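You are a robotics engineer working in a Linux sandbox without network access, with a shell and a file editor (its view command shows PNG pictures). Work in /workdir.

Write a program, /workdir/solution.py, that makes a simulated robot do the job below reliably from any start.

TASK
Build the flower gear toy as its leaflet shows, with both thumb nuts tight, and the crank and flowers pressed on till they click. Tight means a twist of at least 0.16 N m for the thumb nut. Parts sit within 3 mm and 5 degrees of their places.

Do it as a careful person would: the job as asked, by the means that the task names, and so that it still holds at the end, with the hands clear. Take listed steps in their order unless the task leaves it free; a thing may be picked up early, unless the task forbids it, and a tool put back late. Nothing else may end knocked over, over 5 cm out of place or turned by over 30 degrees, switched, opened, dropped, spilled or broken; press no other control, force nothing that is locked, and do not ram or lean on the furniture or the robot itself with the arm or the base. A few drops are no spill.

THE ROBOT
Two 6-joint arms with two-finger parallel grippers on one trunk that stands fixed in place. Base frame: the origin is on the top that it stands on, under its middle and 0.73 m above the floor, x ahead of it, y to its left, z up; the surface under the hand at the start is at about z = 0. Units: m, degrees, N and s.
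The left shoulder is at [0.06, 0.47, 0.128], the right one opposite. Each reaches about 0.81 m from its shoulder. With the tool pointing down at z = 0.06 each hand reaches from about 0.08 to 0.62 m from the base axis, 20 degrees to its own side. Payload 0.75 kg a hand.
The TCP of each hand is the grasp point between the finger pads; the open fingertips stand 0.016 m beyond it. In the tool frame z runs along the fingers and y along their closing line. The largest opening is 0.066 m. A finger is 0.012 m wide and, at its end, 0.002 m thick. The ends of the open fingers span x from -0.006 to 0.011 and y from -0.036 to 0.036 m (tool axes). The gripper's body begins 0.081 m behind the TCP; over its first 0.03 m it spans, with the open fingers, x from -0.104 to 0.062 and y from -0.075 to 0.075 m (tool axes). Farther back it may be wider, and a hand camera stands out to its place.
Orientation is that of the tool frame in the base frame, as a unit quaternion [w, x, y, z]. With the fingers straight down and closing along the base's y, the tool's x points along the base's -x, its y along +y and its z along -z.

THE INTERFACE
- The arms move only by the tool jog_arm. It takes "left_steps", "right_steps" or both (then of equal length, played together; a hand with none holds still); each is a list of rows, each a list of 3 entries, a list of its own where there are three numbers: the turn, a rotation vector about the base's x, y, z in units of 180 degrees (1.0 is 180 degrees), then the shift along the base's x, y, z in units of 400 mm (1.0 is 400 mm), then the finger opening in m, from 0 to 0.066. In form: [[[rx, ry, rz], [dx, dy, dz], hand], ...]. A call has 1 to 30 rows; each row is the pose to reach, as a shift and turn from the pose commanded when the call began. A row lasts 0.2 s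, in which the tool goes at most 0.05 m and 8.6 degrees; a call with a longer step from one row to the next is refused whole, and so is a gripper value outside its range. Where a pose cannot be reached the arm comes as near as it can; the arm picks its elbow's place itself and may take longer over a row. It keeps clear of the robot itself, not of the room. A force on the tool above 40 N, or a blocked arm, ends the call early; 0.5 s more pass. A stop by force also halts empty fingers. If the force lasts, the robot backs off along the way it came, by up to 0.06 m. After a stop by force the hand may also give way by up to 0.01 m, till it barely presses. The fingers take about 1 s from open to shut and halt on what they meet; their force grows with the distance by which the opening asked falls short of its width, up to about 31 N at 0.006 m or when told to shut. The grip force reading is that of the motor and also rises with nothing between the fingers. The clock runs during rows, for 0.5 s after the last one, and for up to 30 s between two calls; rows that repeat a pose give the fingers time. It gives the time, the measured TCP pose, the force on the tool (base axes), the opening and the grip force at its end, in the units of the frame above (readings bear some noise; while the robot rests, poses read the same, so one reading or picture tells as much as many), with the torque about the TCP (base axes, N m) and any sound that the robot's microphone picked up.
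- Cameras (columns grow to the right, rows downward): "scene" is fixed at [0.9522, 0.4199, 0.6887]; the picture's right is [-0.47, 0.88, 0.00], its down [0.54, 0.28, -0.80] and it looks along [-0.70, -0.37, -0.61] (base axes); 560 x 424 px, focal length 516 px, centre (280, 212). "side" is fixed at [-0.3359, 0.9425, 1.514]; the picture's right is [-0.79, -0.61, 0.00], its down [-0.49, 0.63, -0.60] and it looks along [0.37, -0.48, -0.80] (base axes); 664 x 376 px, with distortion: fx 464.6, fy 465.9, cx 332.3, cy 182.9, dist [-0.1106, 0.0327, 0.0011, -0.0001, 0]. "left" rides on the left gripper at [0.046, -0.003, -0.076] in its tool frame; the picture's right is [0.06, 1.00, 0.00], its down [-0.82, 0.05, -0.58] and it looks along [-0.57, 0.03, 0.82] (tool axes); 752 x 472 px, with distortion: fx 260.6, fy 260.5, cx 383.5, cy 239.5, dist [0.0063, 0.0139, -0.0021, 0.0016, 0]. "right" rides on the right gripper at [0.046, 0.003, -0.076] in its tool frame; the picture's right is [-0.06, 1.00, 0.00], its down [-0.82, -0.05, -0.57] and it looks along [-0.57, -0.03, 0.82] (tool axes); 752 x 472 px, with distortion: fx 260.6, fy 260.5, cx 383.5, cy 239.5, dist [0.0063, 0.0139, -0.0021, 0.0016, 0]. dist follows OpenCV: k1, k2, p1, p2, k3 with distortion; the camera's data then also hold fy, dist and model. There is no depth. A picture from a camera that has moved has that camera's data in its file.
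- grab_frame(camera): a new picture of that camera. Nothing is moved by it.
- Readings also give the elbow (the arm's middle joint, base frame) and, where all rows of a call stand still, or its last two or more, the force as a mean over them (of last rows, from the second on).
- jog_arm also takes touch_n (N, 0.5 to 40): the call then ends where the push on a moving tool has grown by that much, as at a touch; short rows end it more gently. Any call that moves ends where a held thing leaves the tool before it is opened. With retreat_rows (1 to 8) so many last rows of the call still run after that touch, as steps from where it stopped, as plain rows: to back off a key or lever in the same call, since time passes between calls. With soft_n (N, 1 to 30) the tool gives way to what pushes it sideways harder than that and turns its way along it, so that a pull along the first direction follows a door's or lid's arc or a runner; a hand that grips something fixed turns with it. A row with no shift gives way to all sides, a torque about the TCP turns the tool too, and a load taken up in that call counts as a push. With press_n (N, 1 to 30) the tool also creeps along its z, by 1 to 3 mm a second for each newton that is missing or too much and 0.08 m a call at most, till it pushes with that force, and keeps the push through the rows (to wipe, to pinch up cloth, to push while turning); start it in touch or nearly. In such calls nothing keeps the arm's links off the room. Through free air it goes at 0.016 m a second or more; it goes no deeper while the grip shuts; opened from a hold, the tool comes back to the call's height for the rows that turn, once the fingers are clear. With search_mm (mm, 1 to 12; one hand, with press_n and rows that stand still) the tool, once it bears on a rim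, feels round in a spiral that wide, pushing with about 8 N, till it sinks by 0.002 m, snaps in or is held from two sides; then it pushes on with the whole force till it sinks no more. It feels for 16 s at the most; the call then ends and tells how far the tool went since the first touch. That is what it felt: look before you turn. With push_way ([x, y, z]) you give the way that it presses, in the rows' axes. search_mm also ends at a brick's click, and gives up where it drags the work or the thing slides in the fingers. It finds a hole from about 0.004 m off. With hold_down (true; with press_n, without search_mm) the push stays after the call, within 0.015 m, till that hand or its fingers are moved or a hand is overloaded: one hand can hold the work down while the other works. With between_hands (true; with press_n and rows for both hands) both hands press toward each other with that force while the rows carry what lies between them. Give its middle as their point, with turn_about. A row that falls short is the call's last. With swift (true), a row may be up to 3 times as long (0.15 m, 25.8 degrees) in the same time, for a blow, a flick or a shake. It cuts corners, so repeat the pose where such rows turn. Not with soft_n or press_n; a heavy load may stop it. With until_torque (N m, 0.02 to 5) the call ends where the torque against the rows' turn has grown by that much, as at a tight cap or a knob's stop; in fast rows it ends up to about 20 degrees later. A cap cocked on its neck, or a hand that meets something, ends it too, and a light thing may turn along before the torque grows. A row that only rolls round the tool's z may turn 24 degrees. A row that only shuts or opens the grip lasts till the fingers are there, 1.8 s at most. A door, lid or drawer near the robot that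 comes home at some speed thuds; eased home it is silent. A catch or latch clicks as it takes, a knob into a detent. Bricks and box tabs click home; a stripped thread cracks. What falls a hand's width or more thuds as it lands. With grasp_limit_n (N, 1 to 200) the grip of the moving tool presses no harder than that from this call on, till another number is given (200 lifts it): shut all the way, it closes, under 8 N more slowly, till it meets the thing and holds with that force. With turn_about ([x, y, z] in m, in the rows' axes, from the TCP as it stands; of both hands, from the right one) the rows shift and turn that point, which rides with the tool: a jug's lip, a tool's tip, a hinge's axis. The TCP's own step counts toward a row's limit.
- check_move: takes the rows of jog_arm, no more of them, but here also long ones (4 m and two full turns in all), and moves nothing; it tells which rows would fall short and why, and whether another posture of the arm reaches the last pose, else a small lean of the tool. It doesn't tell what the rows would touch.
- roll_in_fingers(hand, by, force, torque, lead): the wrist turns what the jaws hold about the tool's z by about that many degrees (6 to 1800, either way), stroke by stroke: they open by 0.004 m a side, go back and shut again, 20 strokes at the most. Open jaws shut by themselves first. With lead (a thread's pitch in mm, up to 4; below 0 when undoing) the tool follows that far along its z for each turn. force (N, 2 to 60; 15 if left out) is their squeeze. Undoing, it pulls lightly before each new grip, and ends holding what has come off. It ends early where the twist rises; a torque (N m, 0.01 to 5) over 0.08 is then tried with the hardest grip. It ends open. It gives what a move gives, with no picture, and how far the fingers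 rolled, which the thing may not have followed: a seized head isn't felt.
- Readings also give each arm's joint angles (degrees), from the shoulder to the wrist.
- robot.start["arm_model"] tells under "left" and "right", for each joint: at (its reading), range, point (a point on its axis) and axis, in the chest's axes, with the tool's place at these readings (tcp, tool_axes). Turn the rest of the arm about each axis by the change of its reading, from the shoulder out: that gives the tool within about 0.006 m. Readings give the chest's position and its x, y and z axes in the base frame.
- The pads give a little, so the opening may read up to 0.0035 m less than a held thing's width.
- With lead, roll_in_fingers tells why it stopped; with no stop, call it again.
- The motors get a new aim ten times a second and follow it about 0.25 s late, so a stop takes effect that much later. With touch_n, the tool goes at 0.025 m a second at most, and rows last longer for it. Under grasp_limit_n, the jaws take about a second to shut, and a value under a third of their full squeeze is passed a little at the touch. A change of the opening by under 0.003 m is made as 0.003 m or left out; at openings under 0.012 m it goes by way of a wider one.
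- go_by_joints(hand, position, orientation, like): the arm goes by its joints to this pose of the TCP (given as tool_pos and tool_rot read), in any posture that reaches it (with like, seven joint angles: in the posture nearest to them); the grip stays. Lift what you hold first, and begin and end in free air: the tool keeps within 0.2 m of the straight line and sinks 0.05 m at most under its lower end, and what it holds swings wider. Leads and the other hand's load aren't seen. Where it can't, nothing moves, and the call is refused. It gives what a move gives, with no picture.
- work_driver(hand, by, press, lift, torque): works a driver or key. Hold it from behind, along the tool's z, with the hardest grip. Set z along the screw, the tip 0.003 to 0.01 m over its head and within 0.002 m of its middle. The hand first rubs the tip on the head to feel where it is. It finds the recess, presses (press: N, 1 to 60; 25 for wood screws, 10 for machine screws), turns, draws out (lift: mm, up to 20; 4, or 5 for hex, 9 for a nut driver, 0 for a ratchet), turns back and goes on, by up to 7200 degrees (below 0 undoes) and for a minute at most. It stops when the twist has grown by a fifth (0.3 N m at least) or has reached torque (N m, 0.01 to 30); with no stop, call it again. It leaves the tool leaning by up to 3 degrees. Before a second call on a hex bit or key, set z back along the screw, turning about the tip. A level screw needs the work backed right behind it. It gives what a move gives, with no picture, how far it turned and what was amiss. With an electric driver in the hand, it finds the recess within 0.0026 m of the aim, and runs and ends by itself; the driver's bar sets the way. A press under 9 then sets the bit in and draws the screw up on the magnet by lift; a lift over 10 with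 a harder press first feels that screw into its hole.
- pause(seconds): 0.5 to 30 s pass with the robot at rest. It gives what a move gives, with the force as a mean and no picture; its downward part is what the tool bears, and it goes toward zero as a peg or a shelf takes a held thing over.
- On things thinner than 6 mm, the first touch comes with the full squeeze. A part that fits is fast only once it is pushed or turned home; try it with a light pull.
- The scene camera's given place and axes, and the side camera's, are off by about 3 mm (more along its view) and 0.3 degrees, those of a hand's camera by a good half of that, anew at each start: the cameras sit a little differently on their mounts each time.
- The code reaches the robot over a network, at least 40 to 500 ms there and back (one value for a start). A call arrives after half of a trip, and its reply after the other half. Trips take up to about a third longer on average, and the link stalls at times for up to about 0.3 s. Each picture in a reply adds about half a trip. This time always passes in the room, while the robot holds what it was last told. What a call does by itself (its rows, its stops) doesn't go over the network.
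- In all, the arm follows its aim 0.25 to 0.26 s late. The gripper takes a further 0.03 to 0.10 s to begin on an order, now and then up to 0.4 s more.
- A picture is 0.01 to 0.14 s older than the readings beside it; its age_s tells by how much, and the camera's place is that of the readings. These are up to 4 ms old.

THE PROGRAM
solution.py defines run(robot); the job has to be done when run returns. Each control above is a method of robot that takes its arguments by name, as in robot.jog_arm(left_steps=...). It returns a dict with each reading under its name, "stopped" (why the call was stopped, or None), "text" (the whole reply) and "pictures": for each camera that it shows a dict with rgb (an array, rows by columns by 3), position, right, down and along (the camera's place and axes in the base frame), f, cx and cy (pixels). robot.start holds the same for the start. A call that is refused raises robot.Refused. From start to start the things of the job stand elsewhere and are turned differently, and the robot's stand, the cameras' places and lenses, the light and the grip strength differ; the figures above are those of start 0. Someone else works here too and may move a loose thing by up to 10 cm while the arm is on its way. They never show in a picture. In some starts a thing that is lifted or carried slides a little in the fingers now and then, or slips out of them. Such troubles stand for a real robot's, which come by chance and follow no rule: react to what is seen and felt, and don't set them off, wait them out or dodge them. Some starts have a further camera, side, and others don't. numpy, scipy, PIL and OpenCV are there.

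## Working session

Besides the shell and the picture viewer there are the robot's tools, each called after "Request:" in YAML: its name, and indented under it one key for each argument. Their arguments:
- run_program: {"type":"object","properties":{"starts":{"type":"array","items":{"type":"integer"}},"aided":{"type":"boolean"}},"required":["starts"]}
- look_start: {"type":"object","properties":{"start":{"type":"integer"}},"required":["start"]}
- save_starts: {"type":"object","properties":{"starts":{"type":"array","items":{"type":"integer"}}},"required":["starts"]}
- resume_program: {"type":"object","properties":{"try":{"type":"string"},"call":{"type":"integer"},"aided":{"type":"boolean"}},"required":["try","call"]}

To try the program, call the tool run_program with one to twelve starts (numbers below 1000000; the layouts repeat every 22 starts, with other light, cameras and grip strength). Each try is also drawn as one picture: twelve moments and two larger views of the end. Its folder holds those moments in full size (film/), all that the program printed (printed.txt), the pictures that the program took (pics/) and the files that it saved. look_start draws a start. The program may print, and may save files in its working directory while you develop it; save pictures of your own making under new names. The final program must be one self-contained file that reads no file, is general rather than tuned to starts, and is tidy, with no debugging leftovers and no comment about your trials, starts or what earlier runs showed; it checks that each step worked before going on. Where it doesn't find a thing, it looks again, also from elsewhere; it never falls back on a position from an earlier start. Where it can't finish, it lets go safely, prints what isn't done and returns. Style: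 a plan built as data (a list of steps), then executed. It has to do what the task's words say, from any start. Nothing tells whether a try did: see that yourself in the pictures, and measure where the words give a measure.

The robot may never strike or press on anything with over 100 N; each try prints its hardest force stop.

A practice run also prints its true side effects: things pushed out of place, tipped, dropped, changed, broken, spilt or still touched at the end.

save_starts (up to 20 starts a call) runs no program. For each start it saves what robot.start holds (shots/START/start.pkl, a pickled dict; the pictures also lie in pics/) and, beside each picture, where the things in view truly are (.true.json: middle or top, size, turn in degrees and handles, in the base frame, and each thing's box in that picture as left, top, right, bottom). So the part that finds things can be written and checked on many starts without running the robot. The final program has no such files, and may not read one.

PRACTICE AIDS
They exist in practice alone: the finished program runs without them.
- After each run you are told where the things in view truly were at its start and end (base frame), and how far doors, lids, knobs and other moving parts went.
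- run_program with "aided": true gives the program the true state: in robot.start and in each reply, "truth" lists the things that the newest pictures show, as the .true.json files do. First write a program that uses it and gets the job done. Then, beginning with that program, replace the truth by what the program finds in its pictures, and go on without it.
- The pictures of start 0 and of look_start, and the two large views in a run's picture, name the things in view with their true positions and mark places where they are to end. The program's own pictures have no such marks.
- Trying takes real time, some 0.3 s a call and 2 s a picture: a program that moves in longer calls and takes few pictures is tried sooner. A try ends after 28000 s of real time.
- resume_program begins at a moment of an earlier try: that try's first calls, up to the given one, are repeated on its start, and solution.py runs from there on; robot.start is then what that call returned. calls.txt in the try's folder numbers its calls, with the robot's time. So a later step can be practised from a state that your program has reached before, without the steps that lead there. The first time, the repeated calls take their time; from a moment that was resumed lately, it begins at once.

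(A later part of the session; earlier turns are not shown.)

```bash
cd /workdir; cat src/d_sight.py src/e_survey.py
```

```text
from c_things import *


# ---------------------------------------------------------------- pictures

def reported_pose(picture):
    axes = np.column_stack([picture["right"], picture["down"], picture["along"]])
    return pose(np.array(picture["position"]) * 1000, Rotation.from_matrix(axes).as_matrix())


class View:
    """A hand camera's picture, freed of distortion, with the camera's pose."""

    def __init__(self, hand, picture, joints, width):
        self.hand, self.joints, self.width = hand, joints, width
        self.focal = np.array([picture["f"], picture.get("fy", picture["f"])])
        self.centre = np.array([picture["cx"], picture["cy"]])
        lens = np.array([[self.focal[0], 0, self.centre[0]], [0, self.focal[1], self.centre[1]], [0, 0, 1]])
        self.size = np.array(picture["rgb"].shape[1::-1])
        maps = cv2.initUndistortRectifyMap(lens, np.array(picture.get("dist", [0.0] * 5)), None, lens,
                                           tuple(self.size), cv2.CV_32FC1)
        self.rgb = cv2.GaussianBlur(cv2.remap(picture["rgb"], *maps, cv2.INTER_CUBIC), (0, 0), 0.6)
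        inside = cv2.remap(np.ones(self.rgb.shape[:2], np.uint8), *maps, cv2.INTER_NEAREST)
        self.blind = 1 - cv2.erode(inside, np.ones((5, 5)), borderValue=0)
        self.pose, self.masks = reported_pose(picture), {}

    @property
    def eye(self):
        return self.pose[:3, 3]

    def ahead(self, points):
        return (points - self.eye) @ self.pose[:3, :3]

    def pixels(self, points):
        local = self.ahead(points)
        return local[..., :2] / np.maximum(local[..., 2:], 1.0) * self.focal + self.centre

    def rays(self, pixels):
        flat = (np.asarray(pixels, float) - self.centre) / self.focal
        return unit(np.concatenate([flat, np.ones_like(flat[..., :1])], -1) @ self.pose[:3, :3].T)

    def on_level(self, pixels, z):
        rays = self.rays(pixels)
        return self.eye + rays * ((z - self.eye[2]) / np.minimum(rays[..., 2:], -1e-3))

    def shows(self, points, blind=None):
        at = self.pixels(np.atleast_2d(points))[None]
        return sampled(self.blind if blind is None else blind, at, cv2.INTER_NEAREST, 1)[0] == 0

    def paint(self, mask, corners, value=1, origin=(0, 0)):
        """Fills the outline of a convex body, given by its corners."""
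        corners = corners[self.ahead(corners)[:, 2] > 8]
        if len(corners) > 2:
            at = np.round(np.clip(self.pixels(corners) - origin, -5000, 5000) * 16).astype(np.int32)
            cv2.fillConvexPoly(mask, cv2.convexHull(at), value, shift=4)


def sampled(image, pixels, method=cv2.INTER_LINEAR, outside=0):
    pixels = np.clip(pixels, -1e4, 1e4).astype(np.float32)
    return cv2.remap(image, pixels[..., 0], pixels[..., 1], method, borderValue=outside)


class Edges:
    """Model edge points matched to the steps that a picture shows across them.

    A one-channel image has to fall outward; in a colour image any step counts."""

    def __init__(self, view, image, points, ways, reach, least=4.0, blind=None):
        blind = view.blind if blind is None else blind
        self.view = view
        self.open = view.shows(points, blind) if len(points) else np.zeros(0, bool)
        self.found = self.open.copy()
        self.pixels, self.normals = np.zeros((2, len(points), 2))
        self.offsets, self.strength = np.zeros((2, len(points)))
        if not self.open.any():
            return
        at = view.pixels(points[self.open])
        tangents = unit(view.pixels(points[self.open] + 0.01 * ways[self.open]) - at)
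        normals = np.c_[-tangents[:, 1], tangents[:, 0]]
        steps = np.arange(-np.ceil(reach) - 1, np.ceil(reach) + 1.1, 0.5)
        lines = at[:, None] + steps[:, None] * normals[:, None]
        profile = np.mean([sampled(image, lines + side * tangents[:, None]) for side in (-0.8, 0, 0.8)], 0, np.float32)
        fall = profile[:, :-2] - profile[:, 2:]
        fall = np.linalg.norm(fall, axis=2) if fall.ndim == 3 else fall
        fall[sampled(blind, lines[:, 1:-1], cv2.INTER_NEAREST, 1) > 0] = np.nan
        before, here, after = fall[:, :-2], fall[:, 1:-1], fall[:, 2:]
        peaks = (here >= before) & (here >= after) & (here > least)
        best = np.argmax(np.where(peaks, here * np.exp(-0.5 * (steps[2:-2] / reach) ** 2), 0), 1)
        rows = np.arange(len(at))
        before, here, after = (np.nan_to_num(a[rows, best]) for a in (before, here, after))
        offsets = steps[best + 2] + 0.25 * (before - after) / np.minimum(before - 2 * here + after, -1e-6)
        self.found[self.open] = peaks[rows, best]
        self.offsets[self.open], self.strength[self.open] = offsets, here
        self.pixels[self.open], self.normals[self.open] = at + offsets[:, None] * normals, normals

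    def share(self, within=1.0):
        return float((self.found & (np.abs(self.offsets) < within)).sum() / max(self.open.sum(), 1))

    def misfit(self, points):
        """For the matched points: the gaps to the picture's edges, and how a shift of each closes them."""
        points, normals = points[self.found], self.normals[self.found] * self.view.focal
        local = self.view.ahead(points)
        gaps = ((self.pixels[self.found] - self.view.pixels(points)) * self.normals[self.found]).sum(1)
        slope = np.c_[normals, -(normals * local[:, :2]).sum(1) / local[:, 2]] / local[:, 2:]
        return gaps, slope @ self.view.pose[:3, :3].T, points


def twist_slope(slope, points, about):
    return np.c_[slope, np.cross(points - about, slope)]


def robust_weights(gaps, scale):
    return 1 / (1 + (gaps / scale) ** 2) ** 2 / scale ** 2


def shrinking(reach, last=2.0):
    reaches = [last, last]
    while reaches[0] < reach:
        reaches.insert(0, reaches[0] * 1.7)
    return reaches
from d_sight import *


# ---------------------------------------------------------------- where the hands and the fixtures truly are

class Fixture:
    """A flat thing on the table whose edges tell a camera where it is."""

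    def __init__(self, size, foot, top, colour, holes=()):
        self.size, self.top, self.colour = size, top, np.float32(colour)
        outlines = [(oblong(*size), 4.0, 1)] + [(hole, 1.5, -1) for hole in holes]
        parts = [(lifted(at, top), lifted(way, 0) * sense, np.full(len(at), (top - foot) * (sense > 0)))
                 for outline, step, sense in outlines for at, way, _ in [along_outline(outline, step)]]
        self.points, self.ways, self.drops = (np.concatenate(column) for column in zip(*parts))

    def edges(self, view, frame):
        """Edge points with their directions and numbers. A side face in view shows at its top or at its foot."""
        points, ways = placed(frame, self.points), self.ways @ frame[:3, :3].T
        feet = points - self.drops[:, None] * Z
        faced = (self.drops > 0) & ((np.cross(ways, Z) * (view.eye - points)).sum(1) > 0)
        along = unit(view.pixels(points + 0.1 * ways) - view.pixels(points))
        apart = np.abs((along[:, ::-1] * [-1, 1] * (view.pixels(feet) - view.pixels(points))).sum(1))
        tops, both = np.flatnonzero(~faced | (apart > 4) | (apart < 0.5)), np.flatnonzero(faced & (apart > 4))
        numbers = np.r_[tops, both]
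        return np.r_[self.points[tops], self.points[both] - self.drops[both, None] * Z], self.ways[numbers], numbers


WARM, PALE = (1, 0, -0.7), (0, 0.3, 0.7)
FIXTURES = {
    "base": Fixture(BASE_SIZE, 0, BASE_TOP, WARM, [SLOT] + [circle(3.1, (u, AXLE_LINE)) for u in HOLES.values()]),
    "gear board": Fixture(BOARD_SIZE, 0, BOARD_TOP, WARM),
    "flower board": Fixture(BOARD_SIZE, 0, BOARD_TOP, WARM),
    "strip": Fixture(STRIP_SIZE, REST_TOP, REST_TOP + STRIP_THICK, PALE, STRIP_HOLES),
}
OFFSET, FLEX, STAND, LOCAL, MOUNT = slice(0, 6), slice(6, 12), slice(12, 15), slice(15, 21), slice(21, 27)
ARM_SPREAD = np.r_[[2.5 * DEG] * 6, [0.15 * DEG] * 6, [1.5] * 3, [0.3] * 3, [0.07 * DEG] * 3, [2.0] * 3, [0.2 * DEG] * 3]


class Survey:
    """One Kalman filter for each arm's errors, its camera's seat, and the fixtures' places."""

    def __init__(self):
        self.slots, self.known = {}, set()
        spreads = []
        for name in list(SIDE) + list(FIXTURES):
            spread = ARM_SPREAD if name in SIDE else [30.0, 30.0, 0.2]
            self.slots[name] = np.arange(len(spread)) + len(spreads)
            spreads += list(spread)
        self.state, self.cover = np.zeros(len(spreads)), np.diag(np.square(spreads))
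        self.last_seen_from = {hand: 0 * Z for hand in SIDE}

    def frame(self, name):
        return flat_pose(*self.state[self.slots[name]])

    def doubt(self, name, shift, yaw):
        slot = self.slots[name]
        self.cover[slot, slot] += np.square([shift, shift, yaw])

    def put(self, name, x, y, yaw):
        slot = self.slots[name]
        self.state[slot] = x, y, yaw
        self.cover[slot, :] = self.cover[:, slot] = 0
        self.doubt(name, 20.0, 0.1)
        self.known.add(name)

    def pinned(self, frame, names=FIXTURES):
        """A pose in the frame of the nearest fixture, so that it follows when that one is measured anew."""
        name = min(self.known & set(names), key=lambda name: length((self.frame(name) - frame)[:2, 3]), default=None)
        return (inverse(self.frame(name)) @ frame if name else frame), name

    def offsets(self, hand):
        return self.state[self.slots[hand]][OFFSET]

    def _bend(self, hand, joints):
        errors = self.state[self.slots[hand]]
        return errors[OFFSET] + errors[FLEX] * (gravity_load(*forward(hand, joints)) - USUAL_LOAD)

    def _local(self, hand):
        return nudged(np.eye(4), self.state[self.slots[hand]][LOCAL])

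    def mount(self, hand):
        return nudged(CAMERA_SEAT[hand], self.state[self.slots[hand]][MOUNT])

    def tool(self, hand, joints):
        """The tool's true pose at these readings."""
        tool = forward(hand, joints + self._bend(hand, joints))[0]
        return shifted(tool, self.state[self.slots[hand]][STAND]) @ self._local(hand)

    def joints_for(self, hand, tool):
        """The readings at which the tool truly has this pose; NaN out of reach."""
        true = backward(hand, shifted(tool @ inverse(self._local(hand)), -self.state[self.slots[hand]][STAND]))
        return true if np.isnan(true).any() else true - self._bend(hand, true - self.offsets(hand))

    def _camera_slope(self, view):
        """How the camera shifts and turns with each entry of the state."""
        tool = self.tool(view.hand, view.joints)
        view.pose = tool @ self.mount(view.hand)
        _, points, lines = forward(view.hand, view.joints + self._bend(view.hand, view.joints))
        joints = jacobian(view.eye, points, lines)
        own = np.kron(np.eye(2), tool[:3, :3])
        local = own.copy()
        local[:3, 3:] = -cross_matrix(view.eye - tool[:3, 3]) @ tool[:3, :3]
        slope = np.zeros((6, len(self.state)))
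        load = gravity_load(*forward(view.hand, view.joints)) - USUAL_LOAD
        slope[:, self.slots[view.hand]] = np.c_[joints, joints * load, np.eye(6)[:, :3], local, own]
        return slope

    def _fixture_slope(self, name, slope, points, view, camera):
        rows = -twist_slope(slope, points, view.eye) @ camera
        rows[:, self.slots[name]] += twist_slope(slope, points, self.frame(name)[:3, 3])[:, [0, 1, 5]]
        return rows

    def advance(self, view, strain=1.0):
        """The local error fades with the way gone since the last picture."""
        tool = forward(view.hand, view.joints)[0]
        marker = tool[:3, 3] + 100 * tool[:3, 0]
        keep = 0.9 * np.exp(-length(marker - self.last_seen_from[view.hand]) / 80)
        self.last_seen_from[view.hand] = marker
        slot = self.slots[view.hand][LOCAL]
        self.state[slot] *= keep
        self.cover[slot, :] *= keep
        self.cover[:, slot] *= keep
        self.cover[slot, slot] += ARM_SPREAD[LOCAL] ** 2 * (strain ** 2 - keep ** 2)
        view.pose = self.tool(view.hand, view.joints) @ self.mount(view.hand)

    def hide_fingers(self, view):
        fingers, tool = np.zeros_like(view.blind), view.pose @ inverse(self.mount(view.hand))
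        for hull in finger_hulls(view.width):
            view.paint(fingers, placed(tool, hull))
        fingers[int(0.8 * len(fingers)):] = 1
        view.blind |= cv2.dilate(fingers, np.ones((5, 5)))

    def seat_camera(self, view):
        """Fits the fingers' edges, which tells how the camera sits on the hand. Gives the share that fits."""
        points, ways = finger_edges(view.width)
        image, slot = -16 * np.sqrt(np.maximum(view.rgb.max(2), 1, dtype=np.float32)), self.slots[view.hand][MOUNT]
        before, prior = self.state.copy(), np.linalg.inv(self.cover)
        for reach in shrinking(25):
            view.pose = self.mount(view.hand)
            edges = Edges(view, image, points, ways, reach)
            for _ in range(3):
                gaps, slope, at = edges.misfit(points)
                rows = np.zeros((len(gaps), len(before)))
                rows[:, slot] = -twist_slope(slope, at, view.eye)
                weighted = rows.T * robust_weights(gaps, reach / 2.5)
                information = prior + weighted @ rows
                self.state += np.linalg.solve(information, weighted @ gaps + prior @ (before - self.state))
                view.pose = self.mount(view.hand)
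        if edges.share() > 0.6:
            self.cover = np.linalg.inv(information)
        else:
            self.state = before
        return edges.share()

    def _match(self, view, name, reach, blind):
        frame, fixture = self.frame(name), FIXTURES[name]
        points, ways, numbers = fixture.edges(view, frame)
        edges = Edges(view, view.rgb @ fixture.colour, placed(frame, points), ways @ frame[:3, :3].T, reach, blind=blind)
        return edges, points, numbers

    def _reach(self, view, name, blind):
        """How far from the model its edges may lie in the picture; None if too little of it is in view."""
        edges, points, _ = self._match(view, name, 2, blind)
        if edges.open.sum() < 20:
            return None
        edges.found = edges.open
        _, slope, points = edges.misfit(placed(self.frame(name), points))
        rows = self._fixture_slope(name, slope, points, view, self._camera_slope(view))
        return float(np.clip(3 * np.sqrt(np.percentile(((rows @ self.cover) * rows).sum(1), 75)), 3, 30))

    def _share(self, view, name, blind):
        """The share of the edges that lie in their places. The base's short ends have to fit by themselves."""
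        edges, _, numbers = self._match(view, name, 2, blind)
        shown, fitting = set(numbers[edges.open]), set(numbers[edges.found & (np.abs(edges.offsets) < 1)])
        ends = set(np.flatnonzero(np.abs(FIXTURES[name].points[:, 0]) > BASE_SIZE[0] / 2 - 0.1))
        return min(len(fitting) / max(len(shown), 1), (len(fitting & ends) + 5) / (len(shown & ends) + 3))

    def locate(self, view, names, blind=None):
        """Fits the fixtures' edges in a picture. Tells for each one in view whether it did fit."""
        reaches = {name: reach for name in names for reach in [self._reach(view, name, blind)] if reach}
        if not reaches:
            return {}
        before, prior = self.state.copy(), np.linalg.inv(self.cover)
        for reach in shrinking(max(reaches.values())):
            matches = {name: self._match(view, name, reach, blind) for name in reaches}
            for _ in range(3):
                camera = self._camera_slope(view)
                information, pull = prior.copy(), prior @ (before - self.state)
                for name, (edges, points, _) in matches.items():
                    gaps, slope, points = edges.misfit(placed(self.frame(name), points))
                    rows = self._fixture_slope(name, slope, points, view, camera)
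                    weighted = rows.T * robust_weights(gaps, reach / 2.5) * np.minimum(edges.strength[edges.found] / 12, 1)
                    information += weighted @ rows
                    pull += weighted @ gaps
                self.state += np.linalg.solve(information, pull)
            self._camera_slope(view)
        shares = {name: self._share(view, name, blind) for name in reaches}
        view.surprise, view.shares = float((self.state - before) @ prior @ (self.state - before)), shares  #dbg
        worst = min(shares, key=shares.get)
        if shares[worst] > 0.5:
            self.cover = np.linalg.inv(information)
            return dict.fromkeys(shares, True)
        self.state = before
        self._camera_slope(view)
        return {worst: False, **self.locate(view, set(reaches) - {worst}, blind)}


def oblong_in(view, size, top, colour, near, span, yaws):
    """The place and yaw at which a level oblong stands out most from its surroundings, by a colour."""
    cell, rim = 2.0, 8.0
    image, seen = view.rgb @ np.float32(colour), (view.blind == 0).astype(np.float32)
    inner = tuple(int(side / cell) | 1 for side in size)
    bands = [tuple(side + int(grow * rim / cell) for side in inner) for grow in (-2, 0, 2)]
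    extent = [np.arange(-half, half + 1, cell) for half in np.array(size) / 2 + span + rim]
    grid = np.stack([*np.meshgrid(*extent), np.full((len(extent[1]), len(extent[0])), top)], -1)
    best = (-np.inf, None)
    for yaw in yaws:
        points = placed(flat_pose(*near, yaw), grid)
        at = view.pixels(points)
        weight = sampled(seen, at)
        sums = [cv2.boxFilter(np.dstack([sampled(image, at) * weight, weight]), -1, band, normalize=False,
                              borderType=cv2.BORDER_CONSTANT) for band in bands]
        inside, outside = sums[1] - sums[0], sums[2] - sums[1]
        score = inside[..., 0] / (inside[..., 1] + 50) - outside[..., 0] / (outside[..., 1] + 1)
        score[(np.abs(points[..., :2] - near) > span).any(-1)] = -np.inf
        index = np.unravel_index(np.argmax(score), score.shape)
        best = max(best, (score[index], (*points[index][:2], yaw)), key=lambda entry: entry[0])
    return best[1]
```

```bash
cd /workdir; cat src/f_arm.py src/g_parts.py
```

```text
from e_survey import *


# ---------------------------------------------------------------- moving an arm

SAG = np.array([0, -0.15, -0.09, 0, -0.8, 0]) * DEG
STICK, STICK_BY_LOAD = np.array([[0.1, 0.17, 0.42, 0.15, 0.2, 0.2], [0, 0.08, 0, 0, 0, 0]]) * DEG
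STIFFNESS = np.array([43.0, 265.0, 380.0, 78.0, 37.0, 10.4]) * 1000
OPEN = 66.0


def read_pose(reply, hand):
    w, x, y, z = reply[hand + "_tool_rot"]
    return pose(np.array(reply[hand + "_tool_pos"]) * 1000, Rotation.from_quat([x, y, z, w]).as_matrix())


def read_joints(reply, hand):
    """The joint angles, sharpened by the tool's reading."""
    joints = np.delete(reply[hand + "_joint angles"], 2) * DEG
    tool, points, lines = forward(hand, joints)
    trust = 1 / np.r_[[0.08] * 3, [0.04 * DEG] * 3, [0.035 * DEG] * 6]
    rows = np.r_[jacobian(tool[:3, 3], points, lines), np.eye(6)] * trust[:, None]
    return joints + np.linalg.lstsq(rows, np.r_[twist_between(tool, read_pose(reply, hand)), np.zeros(6)] * trust,
                                    rcond=None)[0]


def sag(hand, joints):
    return SAG * gravity_load(*forward(hand, joints))


def sticking(hand, joints):
    return STICK + STICK_BY_LOAD * np.abs(gravity_load(*forward(hand, joints)))


class Arm:
    """One arm. It keeps track of its aim, which leads the soft joints by their sag and their sticking."""

    def __init__(self, robot, hand, survey):
        self.robot, self.hand, self.survey = robot, hand, survey
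        self.grip, self.clicked = OPEN, False
        self.take(robot.start)
        self.aim = self.joints.copy()
        self.seats = []

    def take(self, reply):
        self.reply = reply
        self.joints = read_joints(reply, self.hand)
        self.width = reply[self.hand + "_width"] * 1000
        self.clicked |= any(sound in str(reply.get("heard")) for sound in ("snap", "click"))

    @property
    def tool(self):
        return self.survey.tool(self.hand, self.joints)

    def joints_for(self, tool):
        return self.survey.joints_for(self.hand, tool)

    def send(self, aims, grip=None, swing=8.3, **options):
        """Plays aims (joint angles), one a row. Gives why it was stopped, or None."""
        self.grip = self.grip if grip is None else float(np.clip(grip, 0, OPEN))
        aims = [row for last, aim in zip([self.aim] + aims, aims) for row in joint_path(self.hand, last, aim, 48.0, swing)]
        for first in range(0, len(aims), 30):
            start, part = forward(self.hand, self.aim)[0], aims[first:first + 30]
            twists = [twist_between(start, forward(self.hand, aim)[0]) for aim in part]
            rows = [[list(twist[3:] / np.pi), list(twist[:3] / 400), self.grip / 1000] for twist in twists]
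            self.take(self.robot.jog_arm(**{self.hand + "_steps": rows}, **options))
            self.aim = part[-1]
            if self.reply["stopped"] or "out of reach" in self.reply["text"]:
                self.aim = self.joints + sag(self.hand, self.joints)
                return self.reply["stopped"] or "it fell short"
        return None

    def reset_aim(self):
        """Sets the aim outright, where a call has left it unknown."""
        self.aim = np.clip(self.joints + sag(self.hand, self.joints), *JOINT_RANGE)
        aim = forward(self.hand, self.aim)[0]
        x, y, z, w = Rotation.from_matrix(aim[:3, :3]).as_quat()
        self.take(self.robot.go_by_joints(hand=self.hand, position=list(aim[:3, 3] / 1000), orientation=[w, x, y, z],
                                          like=list(np.insert(self.aim, 2, 0) / DEG)))

    def follow(self, path, grip=None, rest=1, **options):
        """Leads the joints along a path of readings."""
        last, aims = self.joints, []
        lead = self.aim - last - sag(self.hand, last)
        for joints in path:
            most = sticking(self.hand, joints)
            lead, last = np.clip(lead + 3 * (joints - last), -most, most), joints
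            aims.append(joints + sag(self.hand, joints) + lead)
        return self.send(aims + aims[-1:] * rest, grip, **options)

    def bearing(self, point, force):
        """The aim that winds the joints' springs so as to push plumb down on a point. Their friction takes up about 6 N."""
        _, points, lines = forward(self.hand, self.joints + self.survey.offsets(self.hand))
        return self.joints + sag(self.hand, self.joints) - force * jacobian(point, points, lines)[2] / STIFFNESS

    @property
    def rolled(self):
        """The last joint's angle, counted clockwise as seen along the tool."""
        return -SIDE[self.hand] * self.joints[5]

    def roll(self, angle, pace=22.0, **options):
        """Turns the last joint alone to this angle, by pace degrees a row. Gives why it was stopped, or None."""
        return self.send([np.r_[self.aim[:5], -SIDE[self.hand] * angle]], swing=pace, **options)

    def relax(self, grip=None):
        """Lets the joints' springs go slack where the arm stands."""
        self.send([self.joints + sag(self.hand, self.joints)], grip)

    @property
    def twist(self):
        """The torque with which the tool turns clockwise."""
        return float(-self.tool[:3, 2] @ self.reply[self.hand + "_moment"])

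    def look(self):
        picture = self.robot.grab_frame(camera=self.hand)["pictures"][self.hand]
        camera, seat = reported_pose(picture), CAMERA_SEAT[self.hand]
        self.seats.append(twist_between(seat, inverse(read_pose(self.reply, self.hand)) @ camera))
        self.joints = backward(self.hand, camera @ inverse(nudged(seat, np.mean(self.seats, 0))))
        return View(self.hand, picture, self.joints, self.width)


def joint_path(hand, start, end, stride=40.0, swing=7.0):
    """Steps straight through the joints' space, none too long for a row."""
    count = 1
    while True:
        path = [start + (end - start) * k / count for k in range(count + 1)]
        tools = [forward(hand, joints)[0] for joints in path]
        twists = np.array([twist_between(a, b) for a, b in zip(tools, tools[1:])])
        over = max(np.linalg.norm(twists[:, :3], axis=1).max() / stride, np.linalg.norm(twists[:, 3:], axis=1).max() / (swing * DEG))
        if over <= 1:
            return path[1:]
        count = max(count + 1, int(count * over))
from f_arm import *
from scipy import ndimage
from scipy.spatial import ConvexHull


# ---------------------------------------------------------------- finding the parts

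# Bands of hue (from, to) with their least saturation, and whether the colour may burn out to white.
TINTS = {"red": ([(-5, 13, 0.42)], False), "pink": ([(-40, -5, 0.09)], True), "green": ([(90, 150, 0.18)], False),
         "blue": ([(205, 232, 0.3)], False), "yellow": ([(43, 68, 0.22), (37, 62, 0.58)], True)}


def table_white(view, survey):
    """The colour of the bare table, scaled to a green of one; None if too little of it is in view."""
    grid = np.stack(np.meshgrid(np.arange(120, 440, 8.0), np.arange(-520, 520, 8.0), [0.0]), -1).reshape(-1, 3)
    hidden = view.blind.copy()
    for name in survey.known:
        view.paint(hidden, placed(survey.frame(name), SCENERY[name].corners[0] * [1.06, 1.25, 1]))
    grid = grid[view.shows(grid, hidden)]
    if len(grid) < 100:
        return None
    colours = sampled(view.rgb, view.pixels(grid)[None])[0] + 1.0
    return np.median(colours / colours[:, 1:2], 0)


def tinted(view, tint, white, with_glare=False):
    """The mask of the pixels that have this tint."""
    if not view.masks:
        hue, saturation, value = cv2.split(cv2.cvtColor(np.float32(view.rgb / white / 255), cv2.COLOR_RGB2HSV))
        for name, (bands, _) in TINTS.items():
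            mask = np.any([((hue - low) % 360 < high - low) & (saturation > least) for low, high, least in bands], 0)
            mask = (mask & (value > 0.16) & (view.blind == 0)).astype(np.uint8)
            view.masks[name] = cv2.morphologyEx(mask, cv2.MORPH_OPEN, np.ones((2, 2)))
    if with_glare and TINTS[tint][1]:
        return view.masks[tint] | ((view.rgb.min(2) > 205) & (view.blind == 0))
    return view.masks[tint]


def clearance(points, solids, enough=15.0):
    """The least distance of the points from the table and the solids, counted up to enough; below 0 inside."""
    least = min(points[:, 2].min(), enough)
    for shape, frame in solids:
        local, margin = placed(inverse(frame), points), max(least, 0)
        local = local[((local > shape.low - margin) & (local < shape.high + margin)).all(1)]
        if len(local):
            least = min(least, -shape.depths(local).max())
    return float(least)


def part_edges(view, shape, frame, reach, screens=()):
    """Matches the edges of a shape that no screen (shape, frame) hides. Gives the match and the shape's points."""
    points, ways, outer = shape.edges(placed(inverse(frame), view.eye))
    world = placed(frame, points)
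    for other, place in screens:
        if len(world):
            into = inverse(place)
            clear = other.first_hit(placed(into, view.eye), placed(into, world)) > 0.99
            points, ways, outer, world = points[clear], ways[clear], outer[clear], world[clear]
    edges = Edges(view, view.rgb, world, ways @ frame[:3, :3].T, reach, least=5.0)
    edges.outer = outer
    return edges, points


def belief(frame, about, spreads):
    """The information on a frame that may shift and turn by these spreads at another frame, in that one's axes."""
    carry = np.kron(np.eye(2), about[:3, :3].T)
    carry[:3, 3:] = -about[:3, :3].T @ cross_matrix(about[:3, 3] - frame[:3, 3])
    return carry.T @ np.diag(1 / np.square(spreads)) @ carry


def refine(shape, frame, views, reach, screens=(), prior=np.diag([0.01] * 3 + [4.0] * 3)):
    """Fits a shape's edges in the pictures, from a pose near the right one."""
    start = frame
    for reach in shrinking(reach):
        matches = [part_edges(view, shape, frame, reach, screens) for view in views]
        for _ in range(3):
            information, pull = prior.copy(), prior @ twist_between(frame, start)
            for edges, points in matches:
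                gaps, slope, at = edges.misfit(placed(frame, points))
                rows = twist_slope(slope, at, frame[:3, 3])
                weights = np.minimum(edges.strength / 25, 1) * np.where(edges.outer, 1, 0.5)
                weighted = rows.T * robust_weights(gaps, reach / 2.5) * weights[edges.found]
                information += weighted @ rows
                pull += weighted @ gaps
            frame = nudged(frame, np.linalg.solve(information, pull))
    return frame


def support(shape, frame, views, screens=()):
    """How much of a shape's edges the pictures show in their places, and how much they should."""
    matched = total = 0.0
    for view in views:
        edges, _ = part_edges(view, shape, frame, 2, screens)
        weights = np.where(edges.outer, 1, 0.5)
        matched += (weights * edges.found * np.exp(-0.5 * (edges.offsets / 0.6) ** 2) * np.minimum(edges.strength / 15, 1)).sum()
        total += (weights * edges.open).sum()
    return np.array([matched, total])


def agreement(shape, frame, views, screens=()):
    matched, total = support(shape, frame, views, screens)
    return matched / (total + 10)


def best_fit(shape, frames, views, screens):
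    """The one of these poses that the pictures agree with best, and how well."""
    return max(((frame, agreement(shape, frame, views, screens)) for frame in frames), key=lambda result: result[1])


def tip_shift(view, frame, way):
    """How far along a way the tip of a held axle shows beside its supposed place; 0 if it does not show."""
    points, ways, outer = AXLE.shape.edges(placed(inverse(frame), view.eye))
    tip, shifts, scores = outer & (ways[:, 2] == 0) & (points[:, 2] < 2), np.arange(-7, 7.1, 0.2), []
    darkness = view.rgb @ np.float32([-1, -0.6, 0])
    for shift in shifts:
        edges = Edges(view, darkness, placed(frame, points[tip]) + shift * way, ways[tip] @ frame[:3, :3].T, 2, least=2.0)
        scores.append((edges.found * np.exp(-0.5 * (edges.offsets / 0.8) ** 2) * np.minimum(edges.strength / 6, 1)).sum())
    best = np.argmax(scores * np.exp(-0.5 * (shifts / 6) ** 2))
    log("  tip", "%.1f %.2f" % (shifts[best], scores[best] / max(tip.sum(), 1)), tip.sum())  #dbg
    return shifts[best] if scores[best] > 0.4 * max(tip.sum(), 5) else 0.0


def coloured_spots(views, masks, base):
    """Places over the table or the base where the pictures agree on a coloured patch, the best first."""
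    grid = np.stack(np.meshgrid(np.arange(70, 570, 4.0), np.arange(-610, 610, 4.0), [10.0, 20.0, 30.0], indexing="ij"), -1)
    grid[(np.abs(placed(inverse(base), grid)[..., :2]) < np.array(BASE_SIZE) / 2).all(-1), 2] += BASE_TOP
    hits, seen = np.zeros((2,) + grid.shape[:3])
    for view, mask in zip(views, masks):
        at = view.pixels(grid.reshape(len(grid), -1, 3))
        weight = (200 / np.linalg.norm(grid - view.eye, axis=-1)) ** 2
        hits += weight * sampled(mask, at, cv2.INTER_NEAREST).reshape(weight.shape)
        seen += weight * (sampled(view.blind, at, cv2.INTER_NEAREST, 1) == 0).reshape(weight.shape)
    votes = ndimage.uniform_filter(hits / (seen + 0.15), (5, 5, 1))
    peaks = (votes == ndimage.maximum_filter(votes, (9, 9, 5))) & (votes > 0.18)
    return list(grid[peaks][np.argsort(-votes[peaks])])


def patch_at(view, mask, spot, radius):
    """The outline (pixels) of the coloured patch at a spot, and which of its corners are its own."""
    sight = turn_onto(Z, unit(spot - view.eye))
    near, core = np.zeros((2,) + mask.shape, np.uint8)
    view.paint(near, spot + lifted(circle(radius + 12), 0) @ sight.T)
    view.paint(core, spot + lifted(circle(0.6 * radius), 0) @ sight.T)
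    count, labels = cv2.connectedComponents(mask & near)
    sizes = np.bincount(labels[core > 0], minlength=count + 1)[1:]
    if sizes.max() < 15:
        return np.zeros((0, 2)), np.zeros(0, bool)
    patch = np.isin(labels, 1 + np.flatnonzero(sizes > 0.15 * sizes.max()))
    hull = cv2.convexHull(np.argwhere(patch)[:, ::-1].astype(np.int32))[:, 0]
    return hull, cv2.dilate(view.blind | (1 - near), np.ones((5, 5)))[hull[:, 1], hull[:, 0]] == 0


def tangent_planes(views, masks, spot, radius):
    """Planes through the eyes that touch the coloured patch: outward normals, and distances from the spot."""
    planes = [np.zeros((0, 4))]
    for view, mask in zip(views, masks):
        hull, own = patch_at(view, mask, spot, radius)
        if len(hull):
            sight, ways = turn_onto(Z, unit(spot - view.eye)), circle(1.0, corners=12)
            rays = view.rays(hull) @ sight
            reach = rays[:, :2] / rays[:, 2:] @ ways.T
            normals = (unit(np.c_[ways, -reach.max(0)]) @ sight.T)[own[reach.argmax(0)]]
            planes.append(np.c_[normals, normals @ (view.eye - spot)])
    return np.concatenate(planes)


def attitudes(count, spins):
    """Turns that point z evenly all round, upright first, each with these spins about z."""
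    heights = np.linspace(1, -1, count)
    azimuths = np.arange(count) * np.pi * (3 - np.sqrt(5))
    return Rotation.from_euler("ZYZ", [(azimuth, np.arccos(height), spin - azimuth)
                                       for azimuth, height in zip(azimuths, heights) for spin in spins]).as_matrix()


def coloured_hull(shape):
    points = np.concatenate([corners for corners, white in zip(shape.corners, shape.white) if not white])
    return points[ConvexHull(points).vertices]


def likely_poses(kind, planes, spot, floors, count):
    """Poses of a part that fit the patch's tangent planes and reach down to one of the floors (heights)."""
    shape, normals = kind.shape, planes[:, :3]
    points = coloured_hull(shape) - shape.middle
    turns = attitudes(240, np.arange(0, 2 * np.pi / kind.folds - 1e-6, 20 * DEG))
    left = planes[:, 3] - np.concatenate([(normals @ some @ points.T).max(2) for some in np.array_split(turns, 12)])
    weights = np.ones_like(left)
    for _ in range(5):
        weighted = normals.T * weights[:, None]
        shifts = np.linalg.solve(weighted @ normals + 0.01 * np.eye(3), weighted @ left[..., None])[..., 0]
        misses = left - shifts @ normals.T
        weights = 1 / (1 + (misses / np.where(misses < 0, 1.0, 2.0)) ** 2)
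    lowest = spot[2] + shifts[:, 2] + (turns[:, 2] @ (kind.bulk.points - shape.middle).T).min(1)
    costs = (np.log1p(misses ** 2) * np.where(misses < 0, 0.6, 1)).sum(1)
    costs += 4 * np.log1p(np.abs(lowest[:, None] - floors).min(1) ** 2 / 9)
    poses, best = [], 0
    while len(poses) < count:
        poses.append(pose(spot + shifts[best] - turns[best] @ shape.middle, turns[best]))
        alike = turns[:, :, 2] @ turns[best, :, 2] > np.cos(24 * DEG)
        costs[alike & ((turns[:, :, 0] @ turns[best, :, 0] > 0.7) | (kind.folds > 1))] = np.inf
        best = np.argmin(costs)
    return poses


def best_spin(kind, frame, views, screens):
    spins = np.arange(6 if kind.folds > 1 else 1) * 2 * np.pi / kind.folds / 6
    return best_fit(kind.shape, [frame @ flat_pose(0, 0, spin) for spin in spins], views, screens)[0]


def merit(kind, frame, views, planes, spot, solids):
    """How well a pose explains the pictures: by the edges, by the patch's outline, and by resting on something."""
    misses = planes[:, 3] - ((placed(frame, coloured_hull(kind.shape)) - spot) @ planes[:, :3].T).max(0)
    outline = np.mean(1 / (1 + (misses / np.where(misses < 0, 3.0, 2.0)) ** 2))
    gap = clearance(placed(frame, np.r_[kind.shape.points, kind.shape.edge_points]), solids)
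    return agreement(kind.shape, frame, views, solids) * outline ** 0.5 / (1 + (max(abs(gap) - 1.5, 0) / 5) ** 2)


def recognise(kind, views, masks, spot, floors, solids, thorough):
    """The best pose of a part at a spot, with its merit."""
    planes = tangent_planes(views, masks, spot, kind.shape.radius)
    if len(planes) < 10:
        return 0.0, None
    results = []
    for guess in likely_poses(kind, planes, spot, floors, 20 if thorough else 5):
        for reach in (4, 7) if thorough else (4,):
            frame = refine(kind.shape, best_spin(kind, guess, views[:2], solids), views[:3], reach, solids)
            frame = refine(kind.shape, best_spin(kind, frame, views[:2], solids), views, 3, solids)
            results.append((merit(kind, frame, views, planes, spot, solids), frame))
    worth, frame = max(results, key=lambda result: result[0])
    if kind is NUT:
        twins = frame, refine(NUT.shape, frame @ NUT_FLIP, views, 2, solids)
        frame = max(twins, key=lambda twin: support(NUT.shape, twin, views, solids) @ (1, -0.35))
    return worth, frame


def find_leaflet(views, solids):
    """The leaflet's pose (the middle of its foot, z up its face), by the brightness within its rim."""
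    wide, lean = LEAFLET_SIZE[0] / 2, pose(axes=turn(-X * LEAFLET_LEAN))
    foot = np.arange(10 - wide, wide, 20)[:, None] * X
    rising = np.arange(10, 130, 12)[:, None] * lean[:3, 2]
    inner, outer = (np.r_[foot + beside, rising + half * X, rising - half * X]
                    for beside, half in ((4 * lean[:3, 2], wide - 4), (-4 * Y, wide + 4)))
    best = flat_pose(480, 0, -90 * DEG)
    for spans in ((0, 81, 12 * DEG), (210, 3, 0), (12, 6, 2 * DEG)):
        axes = [np.arange(-span, span + step / 2, step) for span, step in zip(spans, (3, 3, 0.5 * DEG))]
        frames = best @ np.array([flat_pose(*guess) for guess in np.stack(np.meshgrid(*axes), -1).reshape(-1, 3)])
        points = np.r_[inner, outer] @ frames[:, :3, :3].transpose(0, 2, 1) + frames[:, None, :3, 3]
        contrast = np.zeros(len(frames))
        for view in views:
            hidden, at = view.blind.copy(), view.pixels(points)
            for shape, frame in solids:
                view.paint(hidden, placed(frame, shape.corners[0]))
            shown = sampled(cv2.dilate(hidden, np.ones((5, 5))), at, cv2.INTER_NEAREST, 1) == 0
            inside, outside = np.split(np.where(shown, np.log(sampled(view.rgb, at).min(2) + 10.0), np.nan), 2, 1)
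            contrast += np.nansum(np.clip(inside - outside, -0.3, 0.3), 1)
        best = frames[np.argmax(contrast)]
    return best @ lean
```

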